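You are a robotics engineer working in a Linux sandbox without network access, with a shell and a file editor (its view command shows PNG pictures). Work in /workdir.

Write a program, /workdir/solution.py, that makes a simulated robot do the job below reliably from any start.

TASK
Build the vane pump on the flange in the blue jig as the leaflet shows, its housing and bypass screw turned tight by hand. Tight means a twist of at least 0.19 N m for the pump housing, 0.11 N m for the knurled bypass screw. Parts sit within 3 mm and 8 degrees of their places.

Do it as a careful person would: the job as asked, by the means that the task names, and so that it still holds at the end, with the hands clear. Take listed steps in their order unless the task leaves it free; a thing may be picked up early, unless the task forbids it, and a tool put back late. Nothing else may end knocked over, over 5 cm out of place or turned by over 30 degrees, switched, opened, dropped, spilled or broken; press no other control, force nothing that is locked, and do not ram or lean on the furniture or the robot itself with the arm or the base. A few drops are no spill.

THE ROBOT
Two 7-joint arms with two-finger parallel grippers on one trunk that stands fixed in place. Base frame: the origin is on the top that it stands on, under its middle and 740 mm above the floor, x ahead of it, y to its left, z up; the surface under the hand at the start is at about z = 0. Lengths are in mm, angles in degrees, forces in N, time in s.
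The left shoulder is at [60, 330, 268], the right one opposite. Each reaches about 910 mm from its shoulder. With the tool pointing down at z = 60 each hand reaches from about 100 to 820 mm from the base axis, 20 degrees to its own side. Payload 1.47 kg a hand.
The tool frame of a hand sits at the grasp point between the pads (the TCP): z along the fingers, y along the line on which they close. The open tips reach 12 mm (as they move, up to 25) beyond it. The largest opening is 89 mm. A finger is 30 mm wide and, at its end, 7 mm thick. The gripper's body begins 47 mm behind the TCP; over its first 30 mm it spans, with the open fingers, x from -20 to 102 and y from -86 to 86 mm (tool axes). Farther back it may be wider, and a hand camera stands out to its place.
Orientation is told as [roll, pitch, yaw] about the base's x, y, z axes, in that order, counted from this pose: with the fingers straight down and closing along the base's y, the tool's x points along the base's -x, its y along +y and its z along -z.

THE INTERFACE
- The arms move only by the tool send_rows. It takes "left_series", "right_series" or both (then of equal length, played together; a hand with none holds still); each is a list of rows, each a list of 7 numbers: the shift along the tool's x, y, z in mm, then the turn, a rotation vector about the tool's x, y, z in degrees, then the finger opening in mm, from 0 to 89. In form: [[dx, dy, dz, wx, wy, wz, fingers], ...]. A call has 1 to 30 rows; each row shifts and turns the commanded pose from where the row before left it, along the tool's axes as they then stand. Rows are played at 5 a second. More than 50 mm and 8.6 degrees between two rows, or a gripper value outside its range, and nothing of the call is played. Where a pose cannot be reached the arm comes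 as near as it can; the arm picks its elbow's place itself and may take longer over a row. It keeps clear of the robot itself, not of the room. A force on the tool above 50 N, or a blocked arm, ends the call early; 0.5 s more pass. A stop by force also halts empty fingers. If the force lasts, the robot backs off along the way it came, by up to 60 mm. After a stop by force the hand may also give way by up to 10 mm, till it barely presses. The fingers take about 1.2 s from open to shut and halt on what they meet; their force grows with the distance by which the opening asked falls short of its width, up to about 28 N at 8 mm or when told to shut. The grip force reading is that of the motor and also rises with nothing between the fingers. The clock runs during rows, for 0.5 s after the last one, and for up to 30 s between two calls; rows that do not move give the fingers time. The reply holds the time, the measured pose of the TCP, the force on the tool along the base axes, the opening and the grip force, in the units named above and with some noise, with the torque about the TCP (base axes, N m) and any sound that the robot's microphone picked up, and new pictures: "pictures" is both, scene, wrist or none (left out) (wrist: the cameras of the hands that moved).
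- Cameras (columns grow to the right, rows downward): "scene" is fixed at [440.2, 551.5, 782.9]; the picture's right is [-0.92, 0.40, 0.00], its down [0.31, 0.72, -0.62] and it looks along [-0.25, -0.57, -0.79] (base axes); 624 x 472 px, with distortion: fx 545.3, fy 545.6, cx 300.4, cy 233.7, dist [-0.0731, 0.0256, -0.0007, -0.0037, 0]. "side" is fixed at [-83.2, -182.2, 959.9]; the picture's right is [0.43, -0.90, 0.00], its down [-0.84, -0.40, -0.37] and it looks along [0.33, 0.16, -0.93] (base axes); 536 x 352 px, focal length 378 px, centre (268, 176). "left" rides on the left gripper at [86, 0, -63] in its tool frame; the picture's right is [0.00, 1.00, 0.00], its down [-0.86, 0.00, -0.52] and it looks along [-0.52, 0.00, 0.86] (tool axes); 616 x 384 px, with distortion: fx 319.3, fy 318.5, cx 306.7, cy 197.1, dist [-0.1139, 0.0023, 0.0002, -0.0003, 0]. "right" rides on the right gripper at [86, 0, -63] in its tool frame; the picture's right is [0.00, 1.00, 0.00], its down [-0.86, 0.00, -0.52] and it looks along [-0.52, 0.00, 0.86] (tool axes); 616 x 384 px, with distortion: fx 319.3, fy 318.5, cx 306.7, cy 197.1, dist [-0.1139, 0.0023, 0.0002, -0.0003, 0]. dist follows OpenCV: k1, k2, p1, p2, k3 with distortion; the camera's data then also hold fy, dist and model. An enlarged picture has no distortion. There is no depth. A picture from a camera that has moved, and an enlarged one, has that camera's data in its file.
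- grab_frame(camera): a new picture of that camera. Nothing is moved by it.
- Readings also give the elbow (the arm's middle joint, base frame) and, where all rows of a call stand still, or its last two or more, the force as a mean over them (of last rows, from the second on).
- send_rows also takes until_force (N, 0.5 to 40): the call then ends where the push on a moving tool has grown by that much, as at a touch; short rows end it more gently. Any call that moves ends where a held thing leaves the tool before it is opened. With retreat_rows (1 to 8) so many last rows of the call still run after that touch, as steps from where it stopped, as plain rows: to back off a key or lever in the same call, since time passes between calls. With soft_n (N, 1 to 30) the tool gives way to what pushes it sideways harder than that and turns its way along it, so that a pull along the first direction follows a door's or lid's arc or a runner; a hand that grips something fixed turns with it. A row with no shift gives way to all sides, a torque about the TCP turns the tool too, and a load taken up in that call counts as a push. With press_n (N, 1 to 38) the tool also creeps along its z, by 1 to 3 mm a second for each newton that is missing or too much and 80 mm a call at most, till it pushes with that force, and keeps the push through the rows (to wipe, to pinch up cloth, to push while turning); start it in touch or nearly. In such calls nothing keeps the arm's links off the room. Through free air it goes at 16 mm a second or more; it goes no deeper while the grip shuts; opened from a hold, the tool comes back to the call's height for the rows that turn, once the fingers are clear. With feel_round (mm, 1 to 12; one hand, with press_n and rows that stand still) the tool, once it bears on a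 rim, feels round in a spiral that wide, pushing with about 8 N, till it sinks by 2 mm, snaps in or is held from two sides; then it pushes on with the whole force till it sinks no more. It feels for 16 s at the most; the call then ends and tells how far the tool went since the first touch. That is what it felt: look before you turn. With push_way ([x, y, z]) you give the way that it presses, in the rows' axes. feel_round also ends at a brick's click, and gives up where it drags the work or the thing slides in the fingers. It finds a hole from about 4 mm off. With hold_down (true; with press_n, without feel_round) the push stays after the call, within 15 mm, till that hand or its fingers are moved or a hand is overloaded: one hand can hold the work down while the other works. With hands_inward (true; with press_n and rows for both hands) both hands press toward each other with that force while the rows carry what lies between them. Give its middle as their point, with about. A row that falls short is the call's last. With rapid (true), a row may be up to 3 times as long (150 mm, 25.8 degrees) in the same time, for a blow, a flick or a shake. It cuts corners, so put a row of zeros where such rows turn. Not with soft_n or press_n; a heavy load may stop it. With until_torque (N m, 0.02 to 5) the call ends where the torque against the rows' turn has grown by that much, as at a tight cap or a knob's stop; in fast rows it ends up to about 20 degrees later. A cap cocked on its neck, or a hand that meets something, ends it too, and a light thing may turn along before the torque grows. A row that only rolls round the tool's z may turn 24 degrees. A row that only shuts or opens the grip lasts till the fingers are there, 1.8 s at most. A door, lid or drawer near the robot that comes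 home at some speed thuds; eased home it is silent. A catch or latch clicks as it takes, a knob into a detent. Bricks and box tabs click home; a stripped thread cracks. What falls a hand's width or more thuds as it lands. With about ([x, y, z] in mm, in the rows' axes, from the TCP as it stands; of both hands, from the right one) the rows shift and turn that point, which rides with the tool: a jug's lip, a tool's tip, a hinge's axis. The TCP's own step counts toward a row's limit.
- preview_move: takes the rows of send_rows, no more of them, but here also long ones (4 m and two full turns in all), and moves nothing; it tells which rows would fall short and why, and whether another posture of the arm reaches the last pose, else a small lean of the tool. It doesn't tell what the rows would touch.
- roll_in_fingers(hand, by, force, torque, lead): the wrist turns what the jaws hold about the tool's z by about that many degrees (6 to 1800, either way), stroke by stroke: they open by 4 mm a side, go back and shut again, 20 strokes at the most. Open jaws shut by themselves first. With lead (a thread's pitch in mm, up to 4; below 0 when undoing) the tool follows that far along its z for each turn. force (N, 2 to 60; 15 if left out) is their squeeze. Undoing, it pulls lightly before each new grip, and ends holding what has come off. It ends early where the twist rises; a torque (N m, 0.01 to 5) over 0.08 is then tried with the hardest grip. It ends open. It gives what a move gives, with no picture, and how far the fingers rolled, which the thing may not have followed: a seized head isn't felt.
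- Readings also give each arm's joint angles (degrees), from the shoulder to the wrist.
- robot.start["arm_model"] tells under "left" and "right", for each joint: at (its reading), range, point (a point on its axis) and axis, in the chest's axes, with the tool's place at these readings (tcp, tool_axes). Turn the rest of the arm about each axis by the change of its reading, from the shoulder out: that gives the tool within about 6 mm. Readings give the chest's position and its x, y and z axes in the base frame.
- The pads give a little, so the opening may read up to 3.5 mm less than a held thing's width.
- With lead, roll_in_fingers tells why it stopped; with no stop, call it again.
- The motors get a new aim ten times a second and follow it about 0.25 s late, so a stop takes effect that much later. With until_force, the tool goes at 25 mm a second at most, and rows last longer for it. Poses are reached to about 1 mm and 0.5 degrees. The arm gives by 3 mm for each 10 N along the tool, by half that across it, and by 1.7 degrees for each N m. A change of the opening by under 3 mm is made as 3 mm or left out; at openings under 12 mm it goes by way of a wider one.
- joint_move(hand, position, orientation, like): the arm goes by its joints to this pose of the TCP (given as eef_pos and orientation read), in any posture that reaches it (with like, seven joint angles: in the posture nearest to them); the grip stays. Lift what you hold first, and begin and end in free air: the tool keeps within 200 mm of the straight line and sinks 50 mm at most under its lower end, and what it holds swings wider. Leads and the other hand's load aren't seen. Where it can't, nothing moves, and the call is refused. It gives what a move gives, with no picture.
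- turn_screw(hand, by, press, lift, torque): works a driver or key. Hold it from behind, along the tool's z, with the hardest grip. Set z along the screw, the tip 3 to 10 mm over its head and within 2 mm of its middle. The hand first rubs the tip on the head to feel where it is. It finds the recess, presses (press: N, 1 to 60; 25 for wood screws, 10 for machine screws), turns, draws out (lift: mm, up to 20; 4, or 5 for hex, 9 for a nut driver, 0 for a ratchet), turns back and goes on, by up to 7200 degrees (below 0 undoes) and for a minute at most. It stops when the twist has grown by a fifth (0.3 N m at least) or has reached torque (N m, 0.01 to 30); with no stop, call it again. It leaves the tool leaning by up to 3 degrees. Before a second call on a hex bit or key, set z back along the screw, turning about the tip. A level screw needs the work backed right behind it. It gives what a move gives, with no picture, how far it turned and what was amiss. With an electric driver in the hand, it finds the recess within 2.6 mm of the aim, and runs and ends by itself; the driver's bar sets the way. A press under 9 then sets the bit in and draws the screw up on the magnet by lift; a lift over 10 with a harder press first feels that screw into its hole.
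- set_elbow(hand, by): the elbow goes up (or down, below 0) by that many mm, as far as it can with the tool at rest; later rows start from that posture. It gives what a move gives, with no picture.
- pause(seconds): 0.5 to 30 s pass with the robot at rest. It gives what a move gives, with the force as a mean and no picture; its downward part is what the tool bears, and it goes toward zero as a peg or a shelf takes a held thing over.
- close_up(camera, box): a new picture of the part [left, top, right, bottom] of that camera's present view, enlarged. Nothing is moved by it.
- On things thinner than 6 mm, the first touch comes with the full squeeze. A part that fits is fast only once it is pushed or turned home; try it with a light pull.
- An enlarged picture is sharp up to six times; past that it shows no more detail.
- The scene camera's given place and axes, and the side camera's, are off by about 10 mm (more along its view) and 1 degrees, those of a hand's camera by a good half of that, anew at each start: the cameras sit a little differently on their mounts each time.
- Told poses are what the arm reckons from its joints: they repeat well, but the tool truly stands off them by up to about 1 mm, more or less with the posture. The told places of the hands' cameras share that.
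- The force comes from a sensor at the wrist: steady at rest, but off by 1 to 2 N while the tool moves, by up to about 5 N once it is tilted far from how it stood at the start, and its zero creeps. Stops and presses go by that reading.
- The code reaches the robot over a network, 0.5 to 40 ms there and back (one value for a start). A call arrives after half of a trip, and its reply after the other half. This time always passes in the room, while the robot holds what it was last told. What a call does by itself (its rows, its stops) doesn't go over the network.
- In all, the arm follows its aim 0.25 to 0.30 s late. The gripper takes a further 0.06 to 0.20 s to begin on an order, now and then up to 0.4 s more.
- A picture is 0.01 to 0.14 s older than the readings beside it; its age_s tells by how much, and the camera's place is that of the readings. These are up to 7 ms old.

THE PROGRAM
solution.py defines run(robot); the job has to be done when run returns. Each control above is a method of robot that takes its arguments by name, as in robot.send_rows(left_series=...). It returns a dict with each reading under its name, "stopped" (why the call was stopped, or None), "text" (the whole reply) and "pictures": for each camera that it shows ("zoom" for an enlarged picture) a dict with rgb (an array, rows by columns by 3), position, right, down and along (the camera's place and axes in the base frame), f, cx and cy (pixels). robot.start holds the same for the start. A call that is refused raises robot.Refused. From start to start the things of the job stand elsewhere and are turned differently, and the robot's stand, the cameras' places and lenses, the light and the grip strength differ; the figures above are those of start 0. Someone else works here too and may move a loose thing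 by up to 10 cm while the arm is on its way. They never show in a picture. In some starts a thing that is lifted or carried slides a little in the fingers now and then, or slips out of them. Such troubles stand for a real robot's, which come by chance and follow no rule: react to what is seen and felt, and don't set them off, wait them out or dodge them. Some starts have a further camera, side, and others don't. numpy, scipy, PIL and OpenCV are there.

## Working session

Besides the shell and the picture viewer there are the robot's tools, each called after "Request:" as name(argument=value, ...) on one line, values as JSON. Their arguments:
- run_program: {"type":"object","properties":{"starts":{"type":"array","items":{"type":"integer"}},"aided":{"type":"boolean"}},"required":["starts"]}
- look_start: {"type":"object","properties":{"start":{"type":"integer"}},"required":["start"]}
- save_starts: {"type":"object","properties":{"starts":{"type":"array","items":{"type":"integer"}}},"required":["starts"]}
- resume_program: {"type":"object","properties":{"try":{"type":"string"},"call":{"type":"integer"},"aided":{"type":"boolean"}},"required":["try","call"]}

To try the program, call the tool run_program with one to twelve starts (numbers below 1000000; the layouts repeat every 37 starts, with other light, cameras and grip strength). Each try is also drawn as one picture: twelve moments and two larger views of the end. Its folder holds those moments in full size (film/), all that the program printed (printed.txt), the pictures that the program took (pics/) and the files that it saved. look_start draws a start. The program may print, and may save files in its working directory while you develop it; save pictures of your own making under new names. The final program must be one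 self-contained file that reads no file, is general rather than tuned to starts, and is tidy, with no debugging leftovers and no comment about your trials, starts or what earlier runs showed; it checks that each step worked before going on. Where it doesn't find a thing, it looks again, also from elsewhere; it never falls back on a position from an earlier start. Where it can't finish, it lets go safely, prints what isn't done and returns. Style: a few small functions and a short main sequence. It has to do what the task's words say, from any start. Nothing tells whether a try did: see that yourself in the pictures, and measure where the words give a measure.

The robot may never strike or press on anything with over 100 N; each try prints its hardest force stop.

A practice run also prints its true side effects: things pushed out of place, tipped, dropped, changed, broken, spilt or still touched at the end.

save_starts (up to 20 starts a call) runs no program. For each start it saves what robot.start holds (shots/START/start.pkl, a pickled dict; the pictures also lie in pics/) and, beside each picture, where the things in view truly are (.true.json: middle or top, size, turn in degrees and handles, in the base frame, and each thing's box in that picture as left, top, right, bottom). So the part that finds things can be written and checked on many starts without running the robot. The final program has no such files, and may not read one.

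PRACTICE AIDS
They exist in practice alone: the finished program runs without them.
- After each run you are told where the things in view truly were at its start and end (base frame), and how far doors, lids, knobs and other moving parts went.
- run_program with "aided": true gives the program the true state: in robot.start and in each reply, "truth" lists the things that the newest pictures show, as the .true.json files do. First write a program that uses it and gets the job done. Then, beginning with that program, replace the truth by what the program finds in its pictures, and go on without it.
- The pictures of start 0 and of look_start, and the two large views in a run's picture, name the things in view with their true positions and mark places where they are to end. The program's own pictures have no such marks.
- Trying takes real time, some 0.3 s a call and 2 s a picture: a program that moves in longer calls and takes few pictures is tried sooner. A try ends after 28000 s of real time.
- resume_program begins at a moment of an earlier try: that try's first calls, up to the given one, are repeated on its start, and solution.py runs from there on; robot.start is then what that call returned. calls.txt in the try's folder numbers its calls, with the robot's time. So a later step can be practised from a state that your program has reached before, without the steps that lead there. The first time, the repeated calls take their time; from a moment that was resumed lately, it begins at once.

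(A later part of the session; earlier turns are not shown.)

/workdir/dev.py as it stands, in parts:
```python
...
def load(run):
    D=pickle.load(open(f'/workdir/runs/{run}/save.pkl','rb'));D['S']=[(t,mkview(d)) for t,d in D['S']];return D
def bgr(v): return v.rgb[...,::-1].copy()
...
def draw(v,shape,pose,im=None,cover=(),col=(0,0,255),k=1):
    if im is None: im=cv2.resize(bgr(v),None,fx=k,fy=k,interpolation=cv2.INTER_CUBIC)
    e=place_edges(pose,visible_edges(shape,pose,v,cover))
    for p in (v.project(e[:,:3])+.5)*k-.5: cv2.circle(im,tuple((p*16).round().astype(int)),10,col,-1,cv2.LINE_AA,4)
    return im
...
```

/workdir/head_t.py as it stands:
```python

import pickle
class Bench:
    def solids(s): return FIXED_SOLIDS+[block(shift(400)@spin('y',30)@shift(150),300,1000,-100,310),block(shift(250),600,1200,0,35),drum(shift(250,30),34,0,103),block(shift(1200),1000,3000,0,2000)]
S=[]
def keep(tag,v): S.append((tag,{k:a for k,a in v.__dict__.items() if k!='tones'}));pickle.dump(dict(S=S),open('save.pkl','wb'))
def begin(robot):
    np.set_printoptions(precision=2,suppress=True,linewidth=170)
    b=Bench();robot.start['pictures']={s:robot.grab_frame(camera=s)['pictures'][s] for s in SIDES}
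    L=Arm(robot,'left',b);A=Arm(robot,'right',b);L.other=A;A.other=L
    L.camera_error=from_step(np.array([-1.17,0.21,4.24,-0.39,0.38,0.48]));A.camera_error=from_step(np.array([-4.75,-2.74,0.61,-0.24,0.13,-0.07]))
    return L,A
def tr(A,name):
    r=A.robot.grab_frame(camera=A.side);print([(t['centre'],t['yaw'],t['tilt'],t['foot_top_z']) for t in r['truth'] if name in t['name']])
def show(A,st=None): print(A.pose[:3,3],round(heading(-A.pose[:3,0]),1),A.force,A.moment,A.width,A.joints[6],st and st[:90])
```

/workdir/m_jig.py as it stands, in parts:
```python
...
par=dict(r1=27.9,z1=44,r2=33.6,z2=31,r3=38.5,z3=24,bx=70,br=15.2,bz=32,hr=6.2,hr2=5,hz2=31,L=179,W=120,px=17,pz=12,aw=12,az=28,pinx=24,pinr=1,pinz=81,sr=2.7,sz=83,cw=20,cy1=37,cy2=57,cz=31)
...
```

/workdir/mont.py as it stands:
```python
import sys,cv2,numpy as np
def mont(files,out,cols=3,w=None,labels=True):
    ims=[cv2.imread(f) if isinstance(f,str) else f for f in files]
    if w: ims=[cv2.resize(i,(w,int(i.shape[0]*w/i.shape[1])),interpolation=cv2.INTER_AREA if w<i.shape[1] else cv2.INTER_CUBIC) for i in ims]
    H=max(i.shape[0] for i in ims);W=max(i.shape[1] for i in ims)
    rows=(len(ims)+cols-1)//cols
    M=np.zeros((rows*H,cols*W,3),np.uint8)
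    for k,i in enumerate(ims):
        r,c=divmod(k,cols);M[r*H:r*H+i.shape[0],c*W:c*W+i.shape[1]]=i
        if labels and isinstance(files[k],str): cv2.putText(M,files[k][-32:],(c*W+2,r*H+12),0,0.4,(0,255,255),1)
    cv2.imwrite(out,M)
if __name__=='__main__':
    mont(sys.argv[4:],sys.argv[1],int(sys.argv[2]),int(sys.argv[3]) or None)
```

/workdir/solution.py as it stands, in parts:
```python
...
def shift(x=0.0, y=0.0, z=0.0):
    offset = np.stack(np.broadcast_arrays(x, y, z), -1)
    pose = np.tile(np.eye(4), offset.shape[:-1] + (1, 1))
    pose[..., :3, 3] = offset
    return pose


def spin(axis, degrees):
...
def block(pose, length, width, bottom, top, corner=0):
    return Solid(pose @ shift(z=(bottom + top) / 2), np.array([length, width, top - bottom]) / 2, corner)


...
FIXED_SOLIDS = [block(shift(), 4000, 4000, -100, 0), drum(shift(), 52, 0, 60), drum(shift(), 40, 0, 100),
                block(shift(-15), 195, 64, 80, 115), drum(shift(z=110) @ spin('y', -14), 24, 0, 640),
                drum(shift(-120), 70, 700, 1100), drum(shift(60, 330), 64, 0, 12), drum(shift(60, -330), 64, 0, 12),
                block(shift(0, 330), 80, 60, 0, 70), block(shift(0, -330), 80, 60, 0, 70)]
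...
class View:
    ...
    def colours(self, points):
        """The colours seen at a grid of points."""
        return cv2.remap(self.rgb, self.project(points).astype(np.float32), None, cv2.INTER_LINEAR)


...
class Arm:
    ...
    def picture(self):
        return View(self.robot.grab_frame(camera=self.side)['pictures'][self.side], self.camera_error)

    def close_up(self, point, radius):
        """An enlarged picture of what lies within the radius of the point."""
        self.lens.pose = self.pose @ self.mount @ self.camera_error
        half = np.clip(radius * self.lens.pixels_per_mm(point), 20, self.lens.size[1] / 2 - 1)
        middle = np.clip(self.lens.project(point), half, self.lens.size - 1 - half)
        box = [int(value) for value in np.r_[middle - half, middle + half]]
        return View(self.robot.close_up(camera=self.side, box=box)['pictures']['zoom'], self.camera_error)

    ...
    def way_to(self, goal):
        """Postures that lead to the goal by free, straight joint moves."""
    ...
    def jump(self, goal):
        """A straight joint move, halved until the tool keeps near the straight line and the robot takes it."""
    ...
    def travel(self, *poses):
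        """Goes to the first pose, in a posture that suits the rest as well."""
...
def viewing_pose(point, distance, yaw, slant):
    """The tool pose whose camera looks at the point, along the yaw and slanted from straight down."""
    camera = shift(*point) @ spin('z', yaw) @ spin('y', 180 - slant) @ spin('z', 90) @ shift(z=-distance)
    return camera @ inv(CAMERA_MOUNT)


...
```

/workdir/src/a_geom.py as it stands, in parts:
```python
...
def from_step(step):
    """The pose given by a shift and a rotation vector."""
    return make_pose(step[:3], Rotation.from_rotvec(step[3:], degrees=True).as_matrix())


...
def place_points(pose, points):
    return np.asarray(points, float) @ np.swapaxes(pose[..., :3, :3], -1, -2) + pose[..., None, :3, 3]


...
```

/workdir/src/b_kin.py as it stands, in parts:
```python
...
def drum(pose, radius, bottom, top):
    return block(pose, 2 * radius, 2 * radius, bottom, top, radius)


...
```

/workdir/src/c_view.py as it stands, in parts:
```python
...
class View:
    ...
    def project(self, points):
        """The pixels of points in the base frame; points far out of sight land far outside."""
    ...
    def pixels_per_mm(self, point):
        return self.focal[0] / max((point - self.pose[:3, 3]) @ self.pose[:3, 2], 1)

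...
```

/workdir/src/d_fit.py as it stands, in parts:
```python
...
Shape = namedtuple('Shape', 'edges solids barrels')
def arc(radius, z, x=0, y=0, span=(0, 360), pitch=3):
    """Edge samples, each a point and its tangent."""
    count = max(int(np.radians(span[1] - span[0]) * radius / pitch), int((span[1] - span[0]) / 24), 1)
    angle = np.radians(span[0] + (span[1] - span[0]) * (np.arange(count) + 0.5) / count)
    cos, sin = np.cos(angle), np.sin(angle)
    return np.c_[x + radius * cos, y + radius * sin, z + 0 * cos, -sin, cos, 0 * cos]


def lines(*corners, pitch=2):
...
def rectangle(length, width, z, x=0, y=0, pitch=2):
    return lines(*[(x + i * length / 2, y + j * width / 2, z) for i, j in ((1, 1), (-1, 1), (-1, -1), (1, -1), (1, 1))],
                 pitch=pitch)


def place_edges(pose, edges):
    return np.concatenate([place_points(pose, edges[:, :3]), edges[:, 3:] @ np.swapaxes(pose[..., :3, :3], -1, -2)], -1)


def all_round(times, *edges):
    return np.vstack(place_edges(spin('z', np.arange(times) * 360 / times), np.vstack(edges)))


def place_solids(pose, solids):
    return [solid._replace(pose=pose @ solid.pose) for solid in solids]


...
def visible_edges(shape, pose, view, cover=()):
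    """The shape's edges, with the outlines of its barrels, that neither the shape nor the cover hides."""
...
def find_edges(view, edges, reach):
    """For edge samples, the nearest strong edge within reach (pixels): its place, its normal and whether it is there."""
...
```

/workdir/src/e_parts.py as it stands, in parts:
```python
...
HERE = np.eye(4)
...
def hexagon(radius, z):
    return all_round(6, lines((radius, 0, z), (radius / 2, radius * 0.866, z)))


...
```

View /workdir/pics/m21.png

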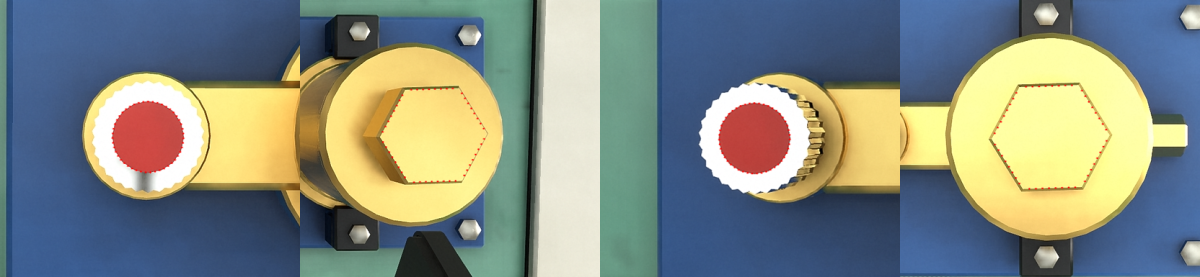

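```bash
cd /workdir && cat m_parts.py | head -40; python - <<'EOF'
from dev import *
for r in ('007_start0','007_start18','007_start27'):
    D=load(r);print([(t[:3],int(v.focal[0])) for t,v in D['S'] if t[0]!='survey' and t[0]!='jig'], D.keys())
EOF
```

```text
from dev import *
CAL=pickle.load(open('/tmp/cal.pkl','rb'))
def plate(R,hx,hr,cr,k1,k2,ka):
    k=[arc(k1,9,span=(90-ka,90+ka),pitch=2.1),arc(k2,9,span=(90-ka,90+ka),pitch=2.1)]+[place_edges(spin('z',90+s*ka),lines((k1,0,9),(k2,0,9),pitch=1.2)) for s in(1,-1)]
    return Shape(np.vstack([arc(R,9),arc(cr,9),all_round(2,arc(hr,9,hx),*k)]),[],[])
def ring(R,hx,hr,cr,ex,ey):
    return Shape(np.vstack([arc(R,22),arc(cr,22,ex,ey),all_round(2,arc(hr,22,hx))]),[],[])
def rotor(R,sw,si,q):
    return Shape(np.vstack([rectangle(2*q,2*q,22,pitch=1.5),all_round(4,arc(R,22,span=(10,80),pitch=1.9),lines((17.5,sw,22),(si,sw,22),(si,-sw,22),(17.5,-sw,22),pitch=1.4))]),[],[])
def housing(R,z,R2,z2,h):
    return Shape(np.vstack([arc(R,z),arc(R2,z2),all_round(6,lines((h,0,69),(h/2,h*.866,69)))]),[drum(shift(),32.5,0,55),drum(shift(),16,0,68)],[])
M={'plate':(plate,dict(R=28,hx=23.73,hr=3.3,cr=7.1,k1=12.3,k2=17.7,ka=35),9),'ring':(ring,dict(R=28,hx=23.73,hr=3.3,cr=20.4,ex=0,ey=0),22),'rotor':(rotor,dict(R=17.8,sw=2.45,si=7,q=4.8),22),'housing':(housing,dict(R=31.7,z=57,R2=33.5,z2=55,h=18),69)}
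ims=[]
for n,(f,par,h) in M.items():
    obs=[]
    for run in (0,18,27):
        for t,v in load(f'007_start{run}')['S']:
            if t[0]=='part' and t[2]['name'].endswith(n):
                v.pose=v.told@CAL[run,t[1]];tt=t[2]
                if not v.shows(np.array(tt['centre']),50) or (run==0 and n=='rotor'): continue
                c=[shift(*tt['centre'])@spin('z',a)@spin('x',tt['tilt'])@spin('z',tt['yaw']-a+b)@shift(z=-h/2) for a in range(0,360,15) for b in ((0,30) if n=='housing' else (0,))]
                sc=[match_edges(f(**par),T,v,1)[0] for T in c];obs.append((v,c[np.argmax(sc)]))
    print(n);sh,Ts,st=bundle(f,par,obs,(3,3,2,2,1.5,1.5,1,1,.7,.7,.5,.5),prior=(.7,2));print(st)
    ims+=[draw(v,sh,T,k=1.4)[50:490,210:650] for (v,_),T in list(zip(obs,Ts))[:2]]
b=[]
for run in (0,18):
    for t,v in load(f'007_start{run}')['S']:
        if t[0]=='part' and 'board' in t[2]['name']:
            v.pose=v.told@CAL[run,t[1]];T=shift(*t[2]['centre'][:2])@spin('z',t[2]['yaw']+90)
            im=ortho(v,T,110,.5,23 if run else 18)[:440,:440]
            for x in range(-100,101,20):
                for y in range(-100,101,20):cv2.drawMarker(im,(220+2*x,220+2*y),(0,0,255),0,3)
            b.append(im)
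mont([ims[i] for i in (0,2,3,4,6,7)]+b,'/tmp/a9.png',4)
[(('part', 'left', {'name': 'carbon end plate', 'centre': [250.0, 318.0, 13.0], 'size': [57.0, 57.0, 9.0], 'yaw': 176.0, 'tilt': 0, 'foot_top_z': [8.0, 17.0]}), 1013), (('part', 'left', {'name': 'slotted rotor', 'centre': [23.0, 200.0, 11.0], 'size': [36.0, 36.0, 22.0], 'yaw': 97.0, 'tilt': 0, 'foot_top_z': [0.0, 22.0]}), 710), (('part', 'left', {'name': 'cam ring', 'centre': [342.0, 46.0, 11.0], 'size': [57.0, 57.0, 22.0], 'yaw': 49.0, 'tilt': 0, 'foot_top_z': [0.0, 22.0]}), 1012), (('part', 'left', {'name': 'carbon end plate', 'centre': [127.0, 21.0, 5.0], 'size': [57.0, 57.0, 9.0], 'yaw': -1.0, 'tilt': 0, 'foot_top_z': [0.0, 9.0]}), 1004), (('shaft', 'right', 0), 1250), (('shaft', 'right', 90), 1182), (('shaft', 'right', 180), 1263), (('shaft', 'right', -90), 1332), (('shaft', 'right', 0), 1237), (('part', 'right', {'name': 'pump housing', 'centre': [346.0, -117.0, 38.0], 'size': [67.0, 67.0, 69.0], 'yaw': -59.0, 'tilt': 7, 'foot_top_z': [-1.0, 78.0]}), 1021), (('part', 'right', {'name': 'knurled bypass screw', 'centre': [277.0, -256.0, 20.0], 'size': [25.0, 24.0, 30.0], 'yaw': -39.0, 'tilt': 90, 'foot_top_z': [8.0, 32.0]}), 1023), (('part', 'right', {'name': 'kitting board', 'centre': [250.0, -238.0, 12.0], 'size': [190.0, 190.0, 23.0], 'yaw': -83.0, 'tilt': 0, 'foot_top_z': [0.0, 23.0]}), 444)] dict_keys(['S', 'truth', 'jig'])
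[(('part', 'left', {'name': 'carbon end plate', 'centre': [396.0, -186.0, 5.0], 'size': [57.0, 57.0, 9.0], 'yaw': -32.0, 'tilt': 0, 'foot_top_z': [0.0, 9.0]}), 987), (('part', 'left', {'name': 'slotted rotor', 'centre': [200.0, -108.0, 17.0], 'size': [36.0, 36.0, 22.0], 'yaw': 60.0, 'tilt': 21, 'foot_top_z': [-2.0, 35.0]}), 987), (('part', 'left', {'name': 'cam ring', 'centre': [366.0, 155.0, 11.0], 'size': [57.0, 57.0, 22.0], 'yaw': 12.0, 'tilt': 0, 'foot_top_z': [0.0, 22.0]}), 987), (('part', 'left', {'name': 'carbon end plate', 'centre': [98.0, 23.0, 5.0], 'size': [57.0, 57.0, 9.0], 'yaw': -98.0, 'tilt': 0, 'foot_top_z': [0.0, 9.0]}), 987), (('shaft', 'right', 0), 1263), (('shaft', 'right', 90), 1182), (('shaft', 'right', 180), 1263), (('shaft', 'right', -90), 1332), (('shaft', 'right', 0), 1237), (('part', 'right', {'name': 'pump housing', 'centre': [324.0, -517.0, 39.0], 'size': [67.0, 67.0, 69.0], 'yaw': -174.0, 'tilt': 9, 'foot_top_z': [-1.0, 80.0]}), 1021), (('part', 'right', {'name': 'knurled bypass screw', 'centre': [212.0, -530.0, 20.0], 'size': [25.0, 24.0, 30.0], 'yaw': -82.0, 'tilt': 90, 'foot_top_z': [8.0, 32.0]}), 1023), (('part', 'right', {'name': 'kitting board', 'centre': [210.0, -492.0, 12.0], 'size': [190.0, 190.0, 23.0], 'yaw': -101.0, 'tilt': 0, 'foot_top_z': [0.0, 23.0]}), 444)] dict_keys(['S', 'truth', 'jig'])
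[(('part', 'left', {'name': 'carbon end plate', 'centre': [147.0, 508.0, 5.0], 'size': [57.0, 57.0, 9.0], 'yaw': 37.0, 'tilt': 0, 'foot_top_z': [0.0, 9.0]}), 1004), (('part', 'left', {'name': 'slotted rotor', 'centre': [-19.0, 222.0, 11.0], 'size': [36.0, 36.0, 22.0], 'yaw': 105.0, 'tilt': 0, 'foot_top_z': [0.0, 22.0]}), 1013), (('part', 'left', {'name': 'cam ring', 'centre': [136.0, 192.0, 11.0], 'size': [57.0, 57.0, 22.0], 'yaw': 27.0, 'tilt': 0, 'foot_top_z': [0.0, 22.0]}), 1013), (('part', 'left', {'name': 'carbon end plate', 'centre': [378.0, 101.0, 5.0], 'size': [57.0, 57.0, 9.0], 'yaw': -68.0, 'tilt': 0, 'foot_top_z': [0.0, 9.0]}), 1005), (('shaft', 'right', 0), 1263), (('shaft', 'right', 90), 1194), (('shaft', 'right', 180), 1263), (('shaft', 'right', -90), 1332), (('shaft', 'right', 0), 1237), (('part', 'right', {'name': 'pump housing', 'centre': [361.0, -84.0, 39.0], 'size': [67.0, 67.0, 69.0], 'yaw': -109.0, 'tilt': 8, 'foot_top_z': [-1.0, 79.0]}), 1023), (('part', 'right', {'name': 'knurled bypass screw', 'centre': [369.0, -181.0, 12.0], 'size': [25.0, 24.0, 30.0], 'yaw': -9.0, 'tilt': 90, 'foot_top_z': [0.0, 24.0]}), 1023), (('part', 'right', {'name': 'kitting board', 'centre': [238.0, -136.0, 12.0], 'size': [190.0, 190.0, 23.0], 'yaw': -85.0, 'tilt': 0, 'foot_top_z': [0.0, 23.0]}), 446)] dict_keys(['S', 'truth', 'jig'])
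```

```bash
cd /workdir && cat > truth.py <<'EOF'
import json,glob
def truth(k):
    out={}
    for f in glob.glob(f'/workdir/shots/{k}/pics/*.true.json'):
        for t in json.load(open(f))['things']: out[t['name'],tuple(t['centre'])]=t
    return list(out.values())
if __name__=='__main__':
  for k in range(37):
    ab={'carbon end plate':'P','slotted rotor':'Ro','cam ring':'Ri','pump housing':'H','knurled bypass screw':'S'}
    print(k,' '.join(f"{ab[t['name']]}{int(t['centre'][0])},{int(t['centre'][1])}"+(f"/{t['tilt']}" if t['tilt'] not in(0,90) else '') for t in truth(k) if t['name'] in ab))
EOF
python truth.py
```

```text
0 P250,318 Ro23,200 Ri342,46 P127,21 H346,-117/7 S277,-256
1 P415,135 Ro166,-46 Ri179,191 P301,55/12 H423,-313/12 S316,-507
2 P426,534/12 Ro214,236 Ri293,543 P415,383 H413,11 S443,-67
3 P364,254 Ro123,181 Ri205,11 P421,3 H390,-116/12 S500,-161
4 P411,337 Ro211,146 Ri64,183 P416,114/10 H334,-308 S214,-363
5 P426,231 Ro268,214 Ri202,256 P380,442 H382,-116/8 S402,-209
6 P395,286/12 Ro268,358 Ri270,160 P392,65 H303,-144 S221,-374
7 P501,297 Ro139,-119 Ri95,152 P428,34 H389,-160 S348,-255
8 P287,437/10 Ro247,236 Ri141,203 P326,216/11 H325,-129 S329,-348
9 P339,166 Ro124,14 Ri295,301 P429,-52 H425,-218 S488,-367
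10 P414,165 Ro126,-54 Ri93,127 P439,-81 H371,-322 S468,-389
11 P102,16 Ro215,362 Ri136,209 P119,-103 H425,-208/9 S257,-423
12 P282,227 Ro367,11 Ri308,338/9 P40,184 H291,-257 S231,-317
13 P373,303 Ro419,-124 Ri268,289 P97,-47 H356,-236/9 S221,-418
14 P401,235/14 Ro178,106 Ri239,292/11 P412,-3 H414,-136/7 S356,-249
15 P108,11 Ro334,-44 Ri192,379 P270,111 H297,-165 S195,-411
16 P326,370/14 Ro260,467 Ri163,67 P410,192 H421,-84/8 S163,-267
17 P222,287 Ro153,-49 Ri103,189 P434,11 H409,-194/11 S470,-369
18 P396,-186 Ro200,-108/21 Ri366,155 P98,23 H324,-517/9 S212,-530
19 P403,505 Ro400,77 Ri299,321 P414,156 H315,-18/9 S321,-147
20 P440,345 Ro403,33 Ri162,145 P166,463 H254,-128 S385,-278
21 P21,213 Ro154,241 Ri144,46 P396,337 H365,-74/9 S361,-193
22 P349,269/9 Ro138,38 Ri202,519 P93,132 H278,-73/12 S202,-157
23 P172,130 Ro92,109 Ri397,401 P372,283 H274,-112 S212,-272
24 P470,225 Ro358,342 Ri136,191 P177,-70 H350,-246 S202,-418
25 P293,257 Ro180,363 Ri166,123 P443,113 H349,-94/8 S451,-136
26 P183,97 Ro125,16 Ri258,460 P118,219 H255,-117 S235,-354
27 P147,508 Ro-19,222 Ri136,192 P378,101 H361,-84/8 S369,-181
28 P233,222/10 Ro401,164 Ri146,105 P68,215 H331,-154 S418,-195
29 P404,-204 Ro409,159 Ri259,86 P127,-38 H324,-325 S367,-438
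30 P305,468 Ro263,195 Ri228,293 P384,247 H443,-200 S306,-215
31 P226,11 Ro118,-187 Ri210,257 P402,17 H348,-382/9 S379,-518
32 P377,226 Ro198,166 Ri376,351 P328,85/10 H283,-213 S316,-289
33 P438,22 Ro421,251 Ri138,199 P154,-64 H364,-197 S270,-311
34 P389,462 Ro138,82 Ri433,103 P278,325 H419,-118 S257,-170
35 P402,312/9 Ro219,-59 Ri197,56 P404,-83 H285,-167 S365,-228
36 P313,308 Ro415,20 Ri152,-92 H353,-222 S246,-385
```

```bash
cd /workdir && python - <<'EOF' > /tmp/t2.py
from truth import truth
print('TRUTH=',[[{k:t[k] for k in('name','centre','yaw','tilt')} for t in truth(s)] for s in (29,34)])
EOF
cat >> /tmp/t2.py <<'EOF'
def run(robot):
    L,A=begin(robot);A.camera_error=np.eye(4)
    c0=robot.start['truth'][0]['centre'];TT=[T for T in TRUTH if any(t['centre']==c0 for t in T)][0]
    lf=[t for t in TT if t['name']=='leaflet'][0];Lf=shift(*lf['centre'][:2])@spin('z',lf['yaw']+90)
    Bench.solids=lambda s:FIXED_SOLIDS+[block(Lf@shift(-100)@spin('y',30)@shift(150),300,440,-100,310),block(shift(250),600,1200,0,75),block(shift(1200),1000,3000,0,2000)]
    for q in L.way_to(np.array([-60,-20,0,110,0,80,-90.]))[1:]: L.jump(q)
    A.travel(viewing_pose((280,0,0),420,0,0));v=A.picture()
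    X,Y=np.meshgrid(np.arange(100,450,2.),np.arange(-350,350,2.));c=v.colours(np.dstack([X,Y,12+0*X])).astype(float)
    m=(c[...,2]>1.25*c[...,1])&(c[...,2]>1.5*c[...,0]);lab,n=ndimage.label(ndimage.binary_opening(m));m=lab==np.argmax(np.bincount(lab.ravel())[1:])+1
    C=cv2.minAreaRect(np.c_[X[m],Y[m]].astype(np.float32));print(C);TT.insert(0,dict(name='jig',centre=[C[0][0],C[0][1]+17,40],yaw=-90))
    for t in TT:
        rad={'jig':(50,100),'carbon end plate':(36,36),'slotted rotor':(30,30),'cam ring':(42,42),'pump housing':(58,58),'knurled bypass screw':(27,27)}.get(t['name'])
        if not rad: continue
        for yaw,sl in ((0,31),(90,45),(180,31),(-90,45),(0,0)):
            for d,r in zip((170,270),rad):
                V=viewing_pose(t['centre'],d,yaw,sl)
                while V[2,3]<108: d+=5;V=viewing_pose(t['centre'],d,yaw,sl)
                try: A.travel(V)
                except Trouble: continue
                keep(t,A.close_up(np.array(t['centre'],float),r))
    print(len(S))
EOF
sed -i 's/;pickle.dump(dict(S=S),open(.save.pkl.,.wb.))/;pickle.dump(dict(S=S),open("save.pkl","wb"))/' head_t.py
cat src/*.py head_t.py /tmp/t2.py > solution.py
```

```text
(no output)
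```

Request:
run_program(starts=[29,34], aided=true)

```text
start 29: the program ran to its end; ended at 182 s after 162 calls; force stops 0; side effects: none; picture: runs/022_start29/film.png
truly, at the start (base frame, mm): carbon end plate middle [404.0, -204.0, 5.0], turned 46.0 degrees; slotted rotor middle [409.0, 159.0, 11.0], turned -34.0 degrees; cam ring middle [259.0, 86.0, 19.0], turned -163.0 degrees; carbon vane middle [192.0, -317.0, 19.0], turned -6.0 degrees; carbon vane middle [187.0, -357.0, 19.0], turned -6.0 degrees; carbon vane middle [183.0, -397.0, 19.0], turned -6.0 degrees; carbon vane middle [179.0, -437.0, 19.0], turned -6.0 degrees; carbon end plate middle [127.0, -38.0, 5.0], turned 150.0 degrees; pump housing middle [324.0, -325.0, 42.0], turned 21.0 degrees; knurled bypass screw middle [367.0, -438.0, 12.0], turned -26.0 degrees; leaflet middle [607.0, -147.0, 133.0], turned -80.0 degrees; kitting board middle [194.0, 94.0, 4.0], turned -51.0 degrees; kitting board middle [238.0, -383.0, 12.0], turned -96.0 degrees
truly, at the end (base frame, mm): carbon end plate middle [404.0, -204.0, 5.0], turned 46.0 degrees; slotted rotor middle [409.0, 159.0, 11.0], turned -34.0 degrees; cam ring middle [259.0, 86.0, 19.0], turned -163.0 degrees; carbon vane middle [192.0, -317.0, 19.0], turned -6.0 degrees; carbon vane middle [187.0, -357.0, 19.0], turned -6.0 degrees; carbon vane middle [183.0, -397.0, 19.0], turned -6.0 degrees; carbon vane middle [179.0, -437.0, 19.0], turned -6.0 degrees; carbon end plate middle [127.0, -38.0, 5.0], turned 150.0 degrees; pump housing middle [324.0, -325.0, 42.0], turned 21.0 degrees; knurled bypass screw middle [367.0, -438.0, 12.0], turned -26.0 degrees; kitting board middle [238.0, -383.0, 12.0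], turned -96.0 degrees; brass elbow middle [591.0, -625.0, 12.0], turned -83.0 degrees; brass elbow middle [591.0, -675.0, 12.0], turned 178.0 degrees; leaflet middle [607.0, -147.0, 133.0], turned -80.0 degrees; parts bin middle [640.0, -650.0, 30.0], turned -90.0 degrees; brass elbow middle [640.0, -674.0, 12.0], turned 47.0 degrees
((301.0, -178.0), (92.0, 118.0), 90.0)
67

start 34: the program ran to its end; ended at 148 s after 129 calls; force stops 0; side effects: none; picture: runs/022_start34/film.png
truly, at the start (base frame, mm): carbon end plate middle [389.0, 462.0, 5.0], turned -40.0 degrees; slotted rotor middle [138.0, 82.0, 11.0], turned -114.0 degrees; cam ring middle [433.0, 103.0, 11.0], turned 126.0 degrees; carbon vane middle [153.0, -51.0, 19.0], turned -15.0 degrees; carbon vane middle [142.0, -90.0, 19.0], turned -15.0 degrees; carbon vane middle [132.0, -128.0, 19.0], turned -15.0 degrees; carbon vane middle [122.0, -167.0, 19.0], turned -15.0 degrees; carbon end plate middle [278.0, 325.0, 13.0], turned 163.0 degrees; pump housing middle [419.0, -118.0, 34.0], turned 65.0 degrees; knurled bypass screw middle [257.0, -170.0, 20.0], turned -176.0 degrees; leaflet middle [614.0, 76.0, 133.0], turned -84.0 degrees; kitting board middle [336.0, 329.0, 4.0], turned -103.0 degrees; kitting board middle [188.0, -123.0, 12.0], turned -105.0 degrees; brass elbow middle [591.0, -426.0, 12.0], turned -83.0 degrees
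truly, at the end (base frame, mm): carbon end plate middle [389.0, 462.0, 5.0], turned -40.0 degrees; slotted rotor middle [138.0, 82.0, 11.0], turned -114.0 degrees; cam ring middle [433.0, 103.0, 11.0], turned 126.0 degrees; carbon vane middle [153.0, -51.0, 19.0], turned -15.0 degrees; carbon vane middle [142.0, -90.0, 19.0], turned -15.0 degrees; carbon vane middle [132.0, -128.0, 19.0], turned -15.0 degrees; carbon vane middle [122.0, -167.0, 19.0], turned -15.0 degrees; carbon end plate middle [278.0, 325.0, 13.0], turned 163.0 degrees; pump housing middle [419.0, -118.0, 34.0], turned 65.0 degrees; knurled bypass screw middle [257.0, -170.0, 20.0], turned -176.0 degrees; kitting board middle [188.0, -123.0, 12.0], turned -105.0 degrees; leaflet middle [614.0, 76.0, 133.0], turned -84.0 degrees; brass elbow middle [591.0, -426.0, 12.0], turned -83.0 degrees
((298.0, 23.0), (98.0, 120.0), 90.0)
52
```

```bash
cd /workdir && cat > m_all.py <<'EOF'
from dev import *
import m_jig
def plate(R,z,Rb,hx,hr,hr2,hz2,cr,k1,k2,ka):
    k=[arc(k1,z,span=(90-ka,90+ka),pitch=2.1),arc(k2,z,span=(90-ka,90+ka),pitch=2.1)]+[place_edges(spin('z',90+s*ka),lines((k1,0,z),(k2,0,z),pitch=1.2)) for s in(1,-1)]
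    return Shape(np.vstack([arc(R,z),arc(Rb,.3),arc(cr,z),all_round(2,arc(hr,z,hx),arc(hr2,hz2,hx),*k)]),[drum(HERE,28.2,0,7.5)],[])
def ring(R,z,Rb,hx,hr,hr2,hz2,cr,cr2,cz2):
    return Shape(np.vstack([arc(R,z),arc(Rb,.3),arc(cr,z),all_round(2,arc(hr,z,hx),arc(hr2,hz2,hx))]),[drum(HERE,28.2,0,20.5)],[])
def rotor(R,z,Rb,sw,si,q):
    return Shape(np.vstack([rectangle(2*q,2*q,z,pitch=1.5),all_round(4,arc(R,z,span=(10,80),pitch=1.9),arc(Rb,.3,span=(10,80)),lines((17.5,sw,z),(si,sw,z),(si,-sw,z),(17.5,-sw,z),pitch=1.4))]),[drum(HERE,17.8,0,21.5)],[])
def housing(R,z,R2,z2,Rb,h,hz):
    return Shape(np.vstack([arc(R,z),arc(R2,z2),arc(Rb,.5),hexagon(h,hz)]),[drum(shift(),32.8,0,52.5),drum(shift(),31,0,54.5),drum(shift(),16.5,0,68)],[])
def screw(c,cz,R,z1,z2,r):
    return Shape(place_edges(shift(z=12.2)@spin('x',90)@shift(z=-15),np.vstack([arc(c,cz,pitch=1),arc(R,z1,pitch=2),arc(R,z2,pitch=2),arc(r,.2,pitch=1)])),place_solids(shift(z=12.2)@spin('x',90)@shift(z=-15),[drum(HERE,12,14.3,29.7),drum(HERE,4.2,.3,14)]),[])
jp={k:v*1.02 if k in 'r1 r2 r3 bx br L W pinx cy1 cy2'.split() else v for k,v in m_jig.par.items()};jp.update(r2=39.8,z2=25,r3=38.8,z3=26.3,bx=71.7,L=183.7,W=123,pz=11,hr=6.5,hr2=5.45,sz=82.5,cz=30)
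M={'jig':(m_jig.model,jp,80),'plate':(plate,dict(R=28.2,z=9,Rb=28.6,hx=24.2,hr=3.3,hr2=2.4,hz2=8.1,cr=7.2,k1=12.4,k2=17.7,ka=35),9),'ring':(ring,dict(R=28.2,z=22,Rb=28.6,hx=24.2,hr=3.3,hr2=2.4,hz2=21.1,cr=20.6,cr2=20,cz2=21),22),'rotor':(rotor,dict(R=17.9,z=22,Rb=18.2,sw=2.5,si=7.1,q=4.9),22),'housing':(housing,dict(R=31.6,z=55,R2=33.5,z2=53,Rb=33.5,h=17.7,hz=69),69),'screw':(screw,dict(c=7.7,cz=30.4,R=12.2,z1=30,z2=14,r=4.3),24)}
obs=[];poses={};cams={}
for run in (29,34):
    cams[run]=np.zeros(6)
    for t,v in load(f'022_start{run}')['S']:
        n=[k for k in M if t['name'].endswith(k)][0];key=(run,n,tuple(t['centre']));z=t['centre'][2]-M[n][2]/2
        poses.setdefault(key,shift(*t['centre'][:2],8*(z>4))@spin('z',t['yaw']));obs.append((key,v))
for key in poses:
    if key[1]=='jig': poses[key]=shift(300,{29:-120,34:80}[key[0]])@spin('z',-90)
names=[(n,k) for n in M for k in M[n][1]];x0=np.array([M[n][1][k] for n,k in names],float);keys=list(poses);runs=list(cams)
o1=len(x0);o2=o1+6*len(runs);o3=o2+6*len(keys);N=o3+6*len(obs);x=np.zeros(N)
sig=np.r_[np.full(o1,1.),np.tile([6,6,6,1,1,1],len(runs)),np.tile([3,3,.4,.05,.05,3],len(keys)),np.tile([.25]*3+[.03]*3,len(obs))]
mk=lambda n,x:M[n][0](**{k:a for (m,k),a in zip(names,x0+x[:o1]) if m==n})
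for reach in (8,8,6,5,4,3,2,2,1.5,1,1,.7,.7,.5,.5,.4,.4):
    H=np.zeros((N,N));g=np.zeros(N);R=[];SH={n:mk(n,x) for n in M}
    dP={i:(mk(n,x+1e-7*np.eye(N)[i]).edges[:,:3]-SH[n].edges[:,:3])/1e-7 for i,(n,k) in enumerate(names)}
    for j,(key,v) in enumerate(obs):
        n=key[1];ix=np.r_[o1+6*runs.index(key[0])+np.arange(6),o2+6*keys.index(key)+np.arange(6),o3+6*j+np.arange(6)]
        def setp(y): v.pose=v.told@from_step(y[:6]);return poses[key]@from_step(y[6:12])@from_step(y[12:])
        T=setp(x[ix]);e=visible_edges(SH[n],T,v)
        if len(e)<10: continue
        idx=[np.argmin(abs(SH[n].edges-a).sum(1)) for a in e];s=v.pixels_per_mm(T[:3,3]);pix,nr,f=find_edges(v,place_edges(T,e),max(reach*s,1.5));P=e[:,:3]
        def F(y,P): T=setp(y);return (((v.project(place_points(T,P))-pix)*nr).sum(1)/s)[f]
        r=F(x[ix],P);mi=[i for i in dP if names[i][0]==n] if reach<2 else []
        J=np.array([(F(x[ix]+d,P)-r)/1e-3 for d in 1e-3*np.eye(18)]+[(F(x[ix],P+1e-3*dP[i][idx])-r)/1e-3 for i in mi]).T;setp(x[ix]);v.T=T;ix=np.r_[ix,mi].astype(int)
        w=1/(1+(r/(reach*.25))**2)/.5**2;H[np.ix_(ix,ix)]+=J.T@(J*w[:,None]);g[ix]+=J.T@(w*r);R+=list(r)
    x-=np.linalg.solve(H+np.diag(1/sig**2),g+x/sig**2)
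print('res',np.median(np.abs(R)),len(R));print(x[o1:o2].reshape(-1,6));print(x[o3:].reshape(-1,6).std(0))
for k,s in zip(keys,x[o2:o3].reshape(-1,6)): print(k[:2],s)
for n in M: print(n,{k:round(float(a),2) for (m,k),a in zip(names,x0+x[:o1]) if m==n})
pickle.dump([(key,v.__dict__) for key,v in obs],open('/tmp/allobs.pkl','wb'))
mont([draw(v,SH[key[1]],v.T)[:,100:-100] for key,v in [obs[i] for i in (0,1,67,68)]],'pics/m22.png',4,300)
EOF
time python m_all.py
```

```text
res 0.07876813073588466 22655
[[ -0.79  -0.81 -12.3    0.02   0.25   0.  ]
 [ -5.16  -1.02  -5.93  -0.18   0.34   0.38]]
[0.2  0.21 0.14 0.   0.   0.  ]
(29, 'jig') [ 0.54  0.51  0.61  0.03  0.02 -0.05]
(29, 'plate') [ 0.38 -0.62  1.04  0.   -0.01  0.44]
(29, 'rotor') [ 0.47  0.24  0.2  -0.    0.    0.6 ]
(29, 'ring') [-0.16  0.8   0.6  -0.    0.01  0.09]
(29, 'plate') [-0.72  0.75  0.95 -0.01  0.01 -0.43]
(29, 'housing') [ 0.56 -0.82  0.69  0.02 -0.03  0.13]
(29, 'screw') [0.4  0.17 0.84 0.   0.   0.07]
(34, 'jig') [ 0.54  0.34  0.41  0.01  0.01 -0.07]
(34, 'rotor') [ 0.3   0.61 -0.23 -0.    0.   -0.28]
(34, 'ring') [-0.41 -0.52  0.96 -0.01 -0.01  0.09]
(34, 'plate') [-0.47  0.42  0.67 -0.01 -0.01  0.09]
(34, 'housing') [-0.73 -0.5   0.61  0.01 -0.03  0.38]
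(34, 'screw') [ 0.23  1.03  0.83 -0.01  0.   -0.18]
jig {'r1': 28.4, 'z1': 44.9, 'r2': 40.01, 'z2': 25.65, 'r3': 39.01, 'z3': 27.21, 'bx': 72.15, 'br': 15.87, 'bz': 32.31, 'hr': 6.51, 'hr2': 5.39, 'hz2': 31.23, 'L': 185.27, 'W': 123.98, 'px': 17.39, 'pz': 10.78, 'aw': 12.07, 'az': 28.87, 'pinx': 24.6, 'pinr': 1.21, 'pinz': 81.02, 'sr': 2.55, 'sz': 83.92, 'cw': 19.59, 'cy1': 37.24, 'cy2': 57.72, 'cz': 31.28}
plate {'R': 28.25, 'z': 9.1, 'Rb': 28.67, 'hx': 24.35, 'hr': 3.2, 'hr2': 2.38, 'hz2': 8.25, 'cr': 7.0, 'k1': 12.46, 'k2': 18.0, 'ka': 35.04}
ring {'R': 28.22, 'z': 22.7, 'Rb': 28.35, 'hx': 24.34, 'hr': 3.11, 'hr2': 2.42, 'hz2': 21.83, 'cr': 20.41, 'cr2': 20.0, 'cz2': 21.0}
rotor {'R': 18.21, 'z': 22.12, 'Rb': 18.3, 'sw': 2.43, 'si': 7.26, 'q': 4.36}
housing {'R': 31.45, 'z': 55.36, 'R2': 33.43, 'z2': 53.24, 'Rb': 33.33, 'h': 17.51, 'hz': 69.32}
screw {'c': 7.96, 'cz': 30.57, 'R': 12.2, 'z1': 30.3, 'z2': 14.17, 'r': 3.89}
real	0m27.068s
user	0m32.418s
sys	0m1.601s
```

View /workdir/pics/m22.png

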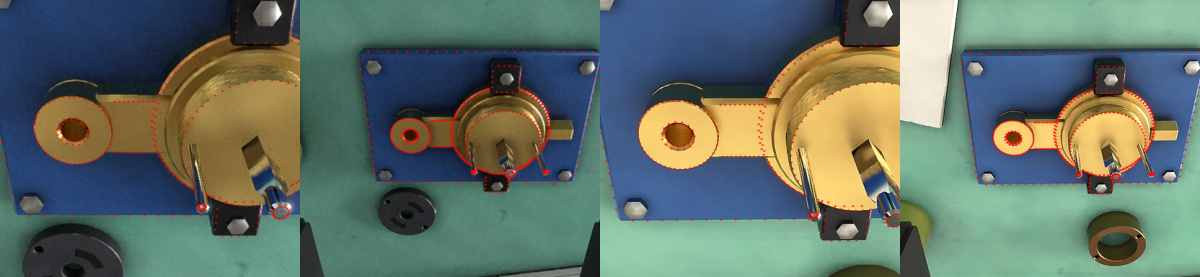

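```bash
cd /workdir
cat > src/e_parts.py <<'EOF'


# ---------------------------------------------------------------- the things of the job

Kind = namedtuple('Kind', 'name shape height width turns')
HERE = np.eye(4)
PIN_X, PORT_X, PORT_TOP, BOARD_TOP = 24.4, 72, 32, 8


def mirrored(*edges):
    return np.vstack([np.vstack(edges), np.vstack(edges) * [1, -1, 1, 1, -1, 1]])


def hexagon(radius, z):
    return all_round(6, lines((radius, 0, z), (radius / 2, radius * 0.866, z)))


JIG = Kind('jig', Shape(
    np.vstack([arc(28.4, 44.5), arc(40, 25.3), arc(39, 26.9), arc(15.9, 32, PORT_X, pitch=2), arc(6.5, 32, PORT_X),
               arc(5.4, 30.9, PORT_X), rectangle(185.2, 124, 10.5, 17.4, pitch=5), arc(2.55, 83.6),
               all_round(2, arc(1.2, 80.7, PIN_X), rectangle(19.6, 20.5, 31, 0, 47.5, pitch=4)),
               mirrored(lines((38, 12.1, 28.6), (58, 12.1, 28.6)))]),
    [block(shift(17.4), 186, 124, 0, 10.5), drum(HERE, 39.5, 0, 25), drum(HERE, 34, 0, 32), drum(HERE, 28.5, 0, 43.5),
     drum(shift(PORT_X), 15.7, 0, 30.5), block(shift(3), 130, 24, 0, 27.5), block(shift(0, 47.5), 21, 21, 0, 30),
     block(shift(0, -47.5), 21, 21, 0, 30), drum(shift(0, 49), 6, 0, 35), drum(shift(0, -49), 6, 0, 35),
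     block(spin('z', 45), 8, 8, 0, 74), drum(HERE, 3.5, 0, 83),
     drum(shift(PIN_X), 2, 0, 80.5), drum(shift(-PIN_X), 2, 0, 80.5)],
    [(PIN_X, 2, 44, 80), (-PIN_X, 2, 44, 80), (0, 3.5, 75, 82)]), 84, 200, 1)
BOARD = Kind('kitting board', Shape(rectangle(189, 189, 8, pitch=4), [block(HERE, 190, 190, 0, 8)], []), 8, 260, 4)
LEAFLET = Kind('leaflet', Shape(
    lines((60, 210, 2), (-96, 210, 2), (-96, -210, 2), (60, -210, 2), pitch=5), [block(HERE, 193, 420, 0, 2)], []), 2, 420, 1)
PLATE = Kind('end plate', Shape(
    np.vstack([arc(28.25, 9), arc(28.65, 0.3), arc(7, 9),
               all_round(2, arc(3.2, 9, PIN_X), arc(2.4, 8.2, PIN_X), arc(12.5, 9, span=(55, 125), pitch=1.2),
                         arc(18, 9, span=(55, 125), pitch=1.2), mirrored(lines((7.2, 10.2, 9), (10.3, 14.7, 9), pitch=1)))]),
    [drum(HERE, 28.6, 0, 8)], [(0, 28.7, 1, 8)]), 9, 57.3, 2)
RING = Kind('cam ring', Shape(
    np.vstack([arc(28.2, 22.4), arc(28.5, 0.3), arc(20.4, 22.4), all_round(2, arc(3.1, 22.4, PIN_X), arc(2.4, 21.6, PIN_X))]),
    [drum(HERE, 28.5, 0, 21.4)], [(0, 28.7, 1, 21)]), 22.4, 57.3, 2)
ROTOR = Kind('rotor', Shape(
    np.vstack([rectangle(8.7, 8.7, 21.4, pitch=1.5), all_round(
        4, arc(18.2, 21.8, span=(10, 80), pitch=2), arc(18.3, 0.3, span=(10, 80)),
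        lines((17.8, 2.45, 21.6), (7.25, 2.45, 21.6), (7.25, -2.45, 21.6), (17.8, -2.45, 21.6), pitch=1.4))]),
    [drum(HERE, 18.2, 0, 21.3)], []), 22, 36.6, 4)
VANE = Kind('vane', Shape(
    np.vstack([rectangle(10.6, 3.6, 21.5, pitch=1), rectangle(10.6, 3.6, 0.5, pitch=1),
               all_round(2, mirrored(lines((5.3, 1.8, 0), (5.3, 1.8, 22), pitch=1)))]),
    [block(HERE, 10.8, 3.8, 0.4, 21.6)], []), 22, 4, 2)
HOUSING = Kind('housing', Shape(
    np.vstack([arc(31.45, 55.2), arc(33.45, 53.1), arc(33.4, 0.5), hexagon(17.5, 69.2)]),
    [drum(HERE, 33.3, 0, 53), drum(HERE, 31.3, 0, 55), drum(HERE, 17, 0, 69)], [(0, 33.5, 1, 52)]), 69.2, 66.9, 6)
SCREW = Kind('bypass screw', Shape(
    np.vstack([arc(8, 30.5, pitch=1), arc(12.2, 30.2, pitch=2), arc(12.2, 14.1, pitch=1.5), arc(4, 0.2, pitch=1)]),
    [drum(HERE, 12.2, 14.2, 30.1), drum(HERE, 4.2, 0, 14)], [(0, 12.3, 14, 30), (0, 4.6, 0, 14)]), 30.5, 24.5, 24)
EOF
python - <<'EOF'
from dev import *
D=load('007_start18');V=[v for t,v in D['S'] if t[0]=='survey'];print([t for t,v in D['S'] if t[0]=='survey'])
mont([bgr(v) for v in V],'pics/m23.png',3,440)
EOF
```

```text
[('survey', 'left'), ('survey', 'left'), ('survey', 'left'), ('survey', 'left'), ('survey', 'right'), ('survey', 'right'), ('survey', 'right'), ('survey', 'right')]
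```

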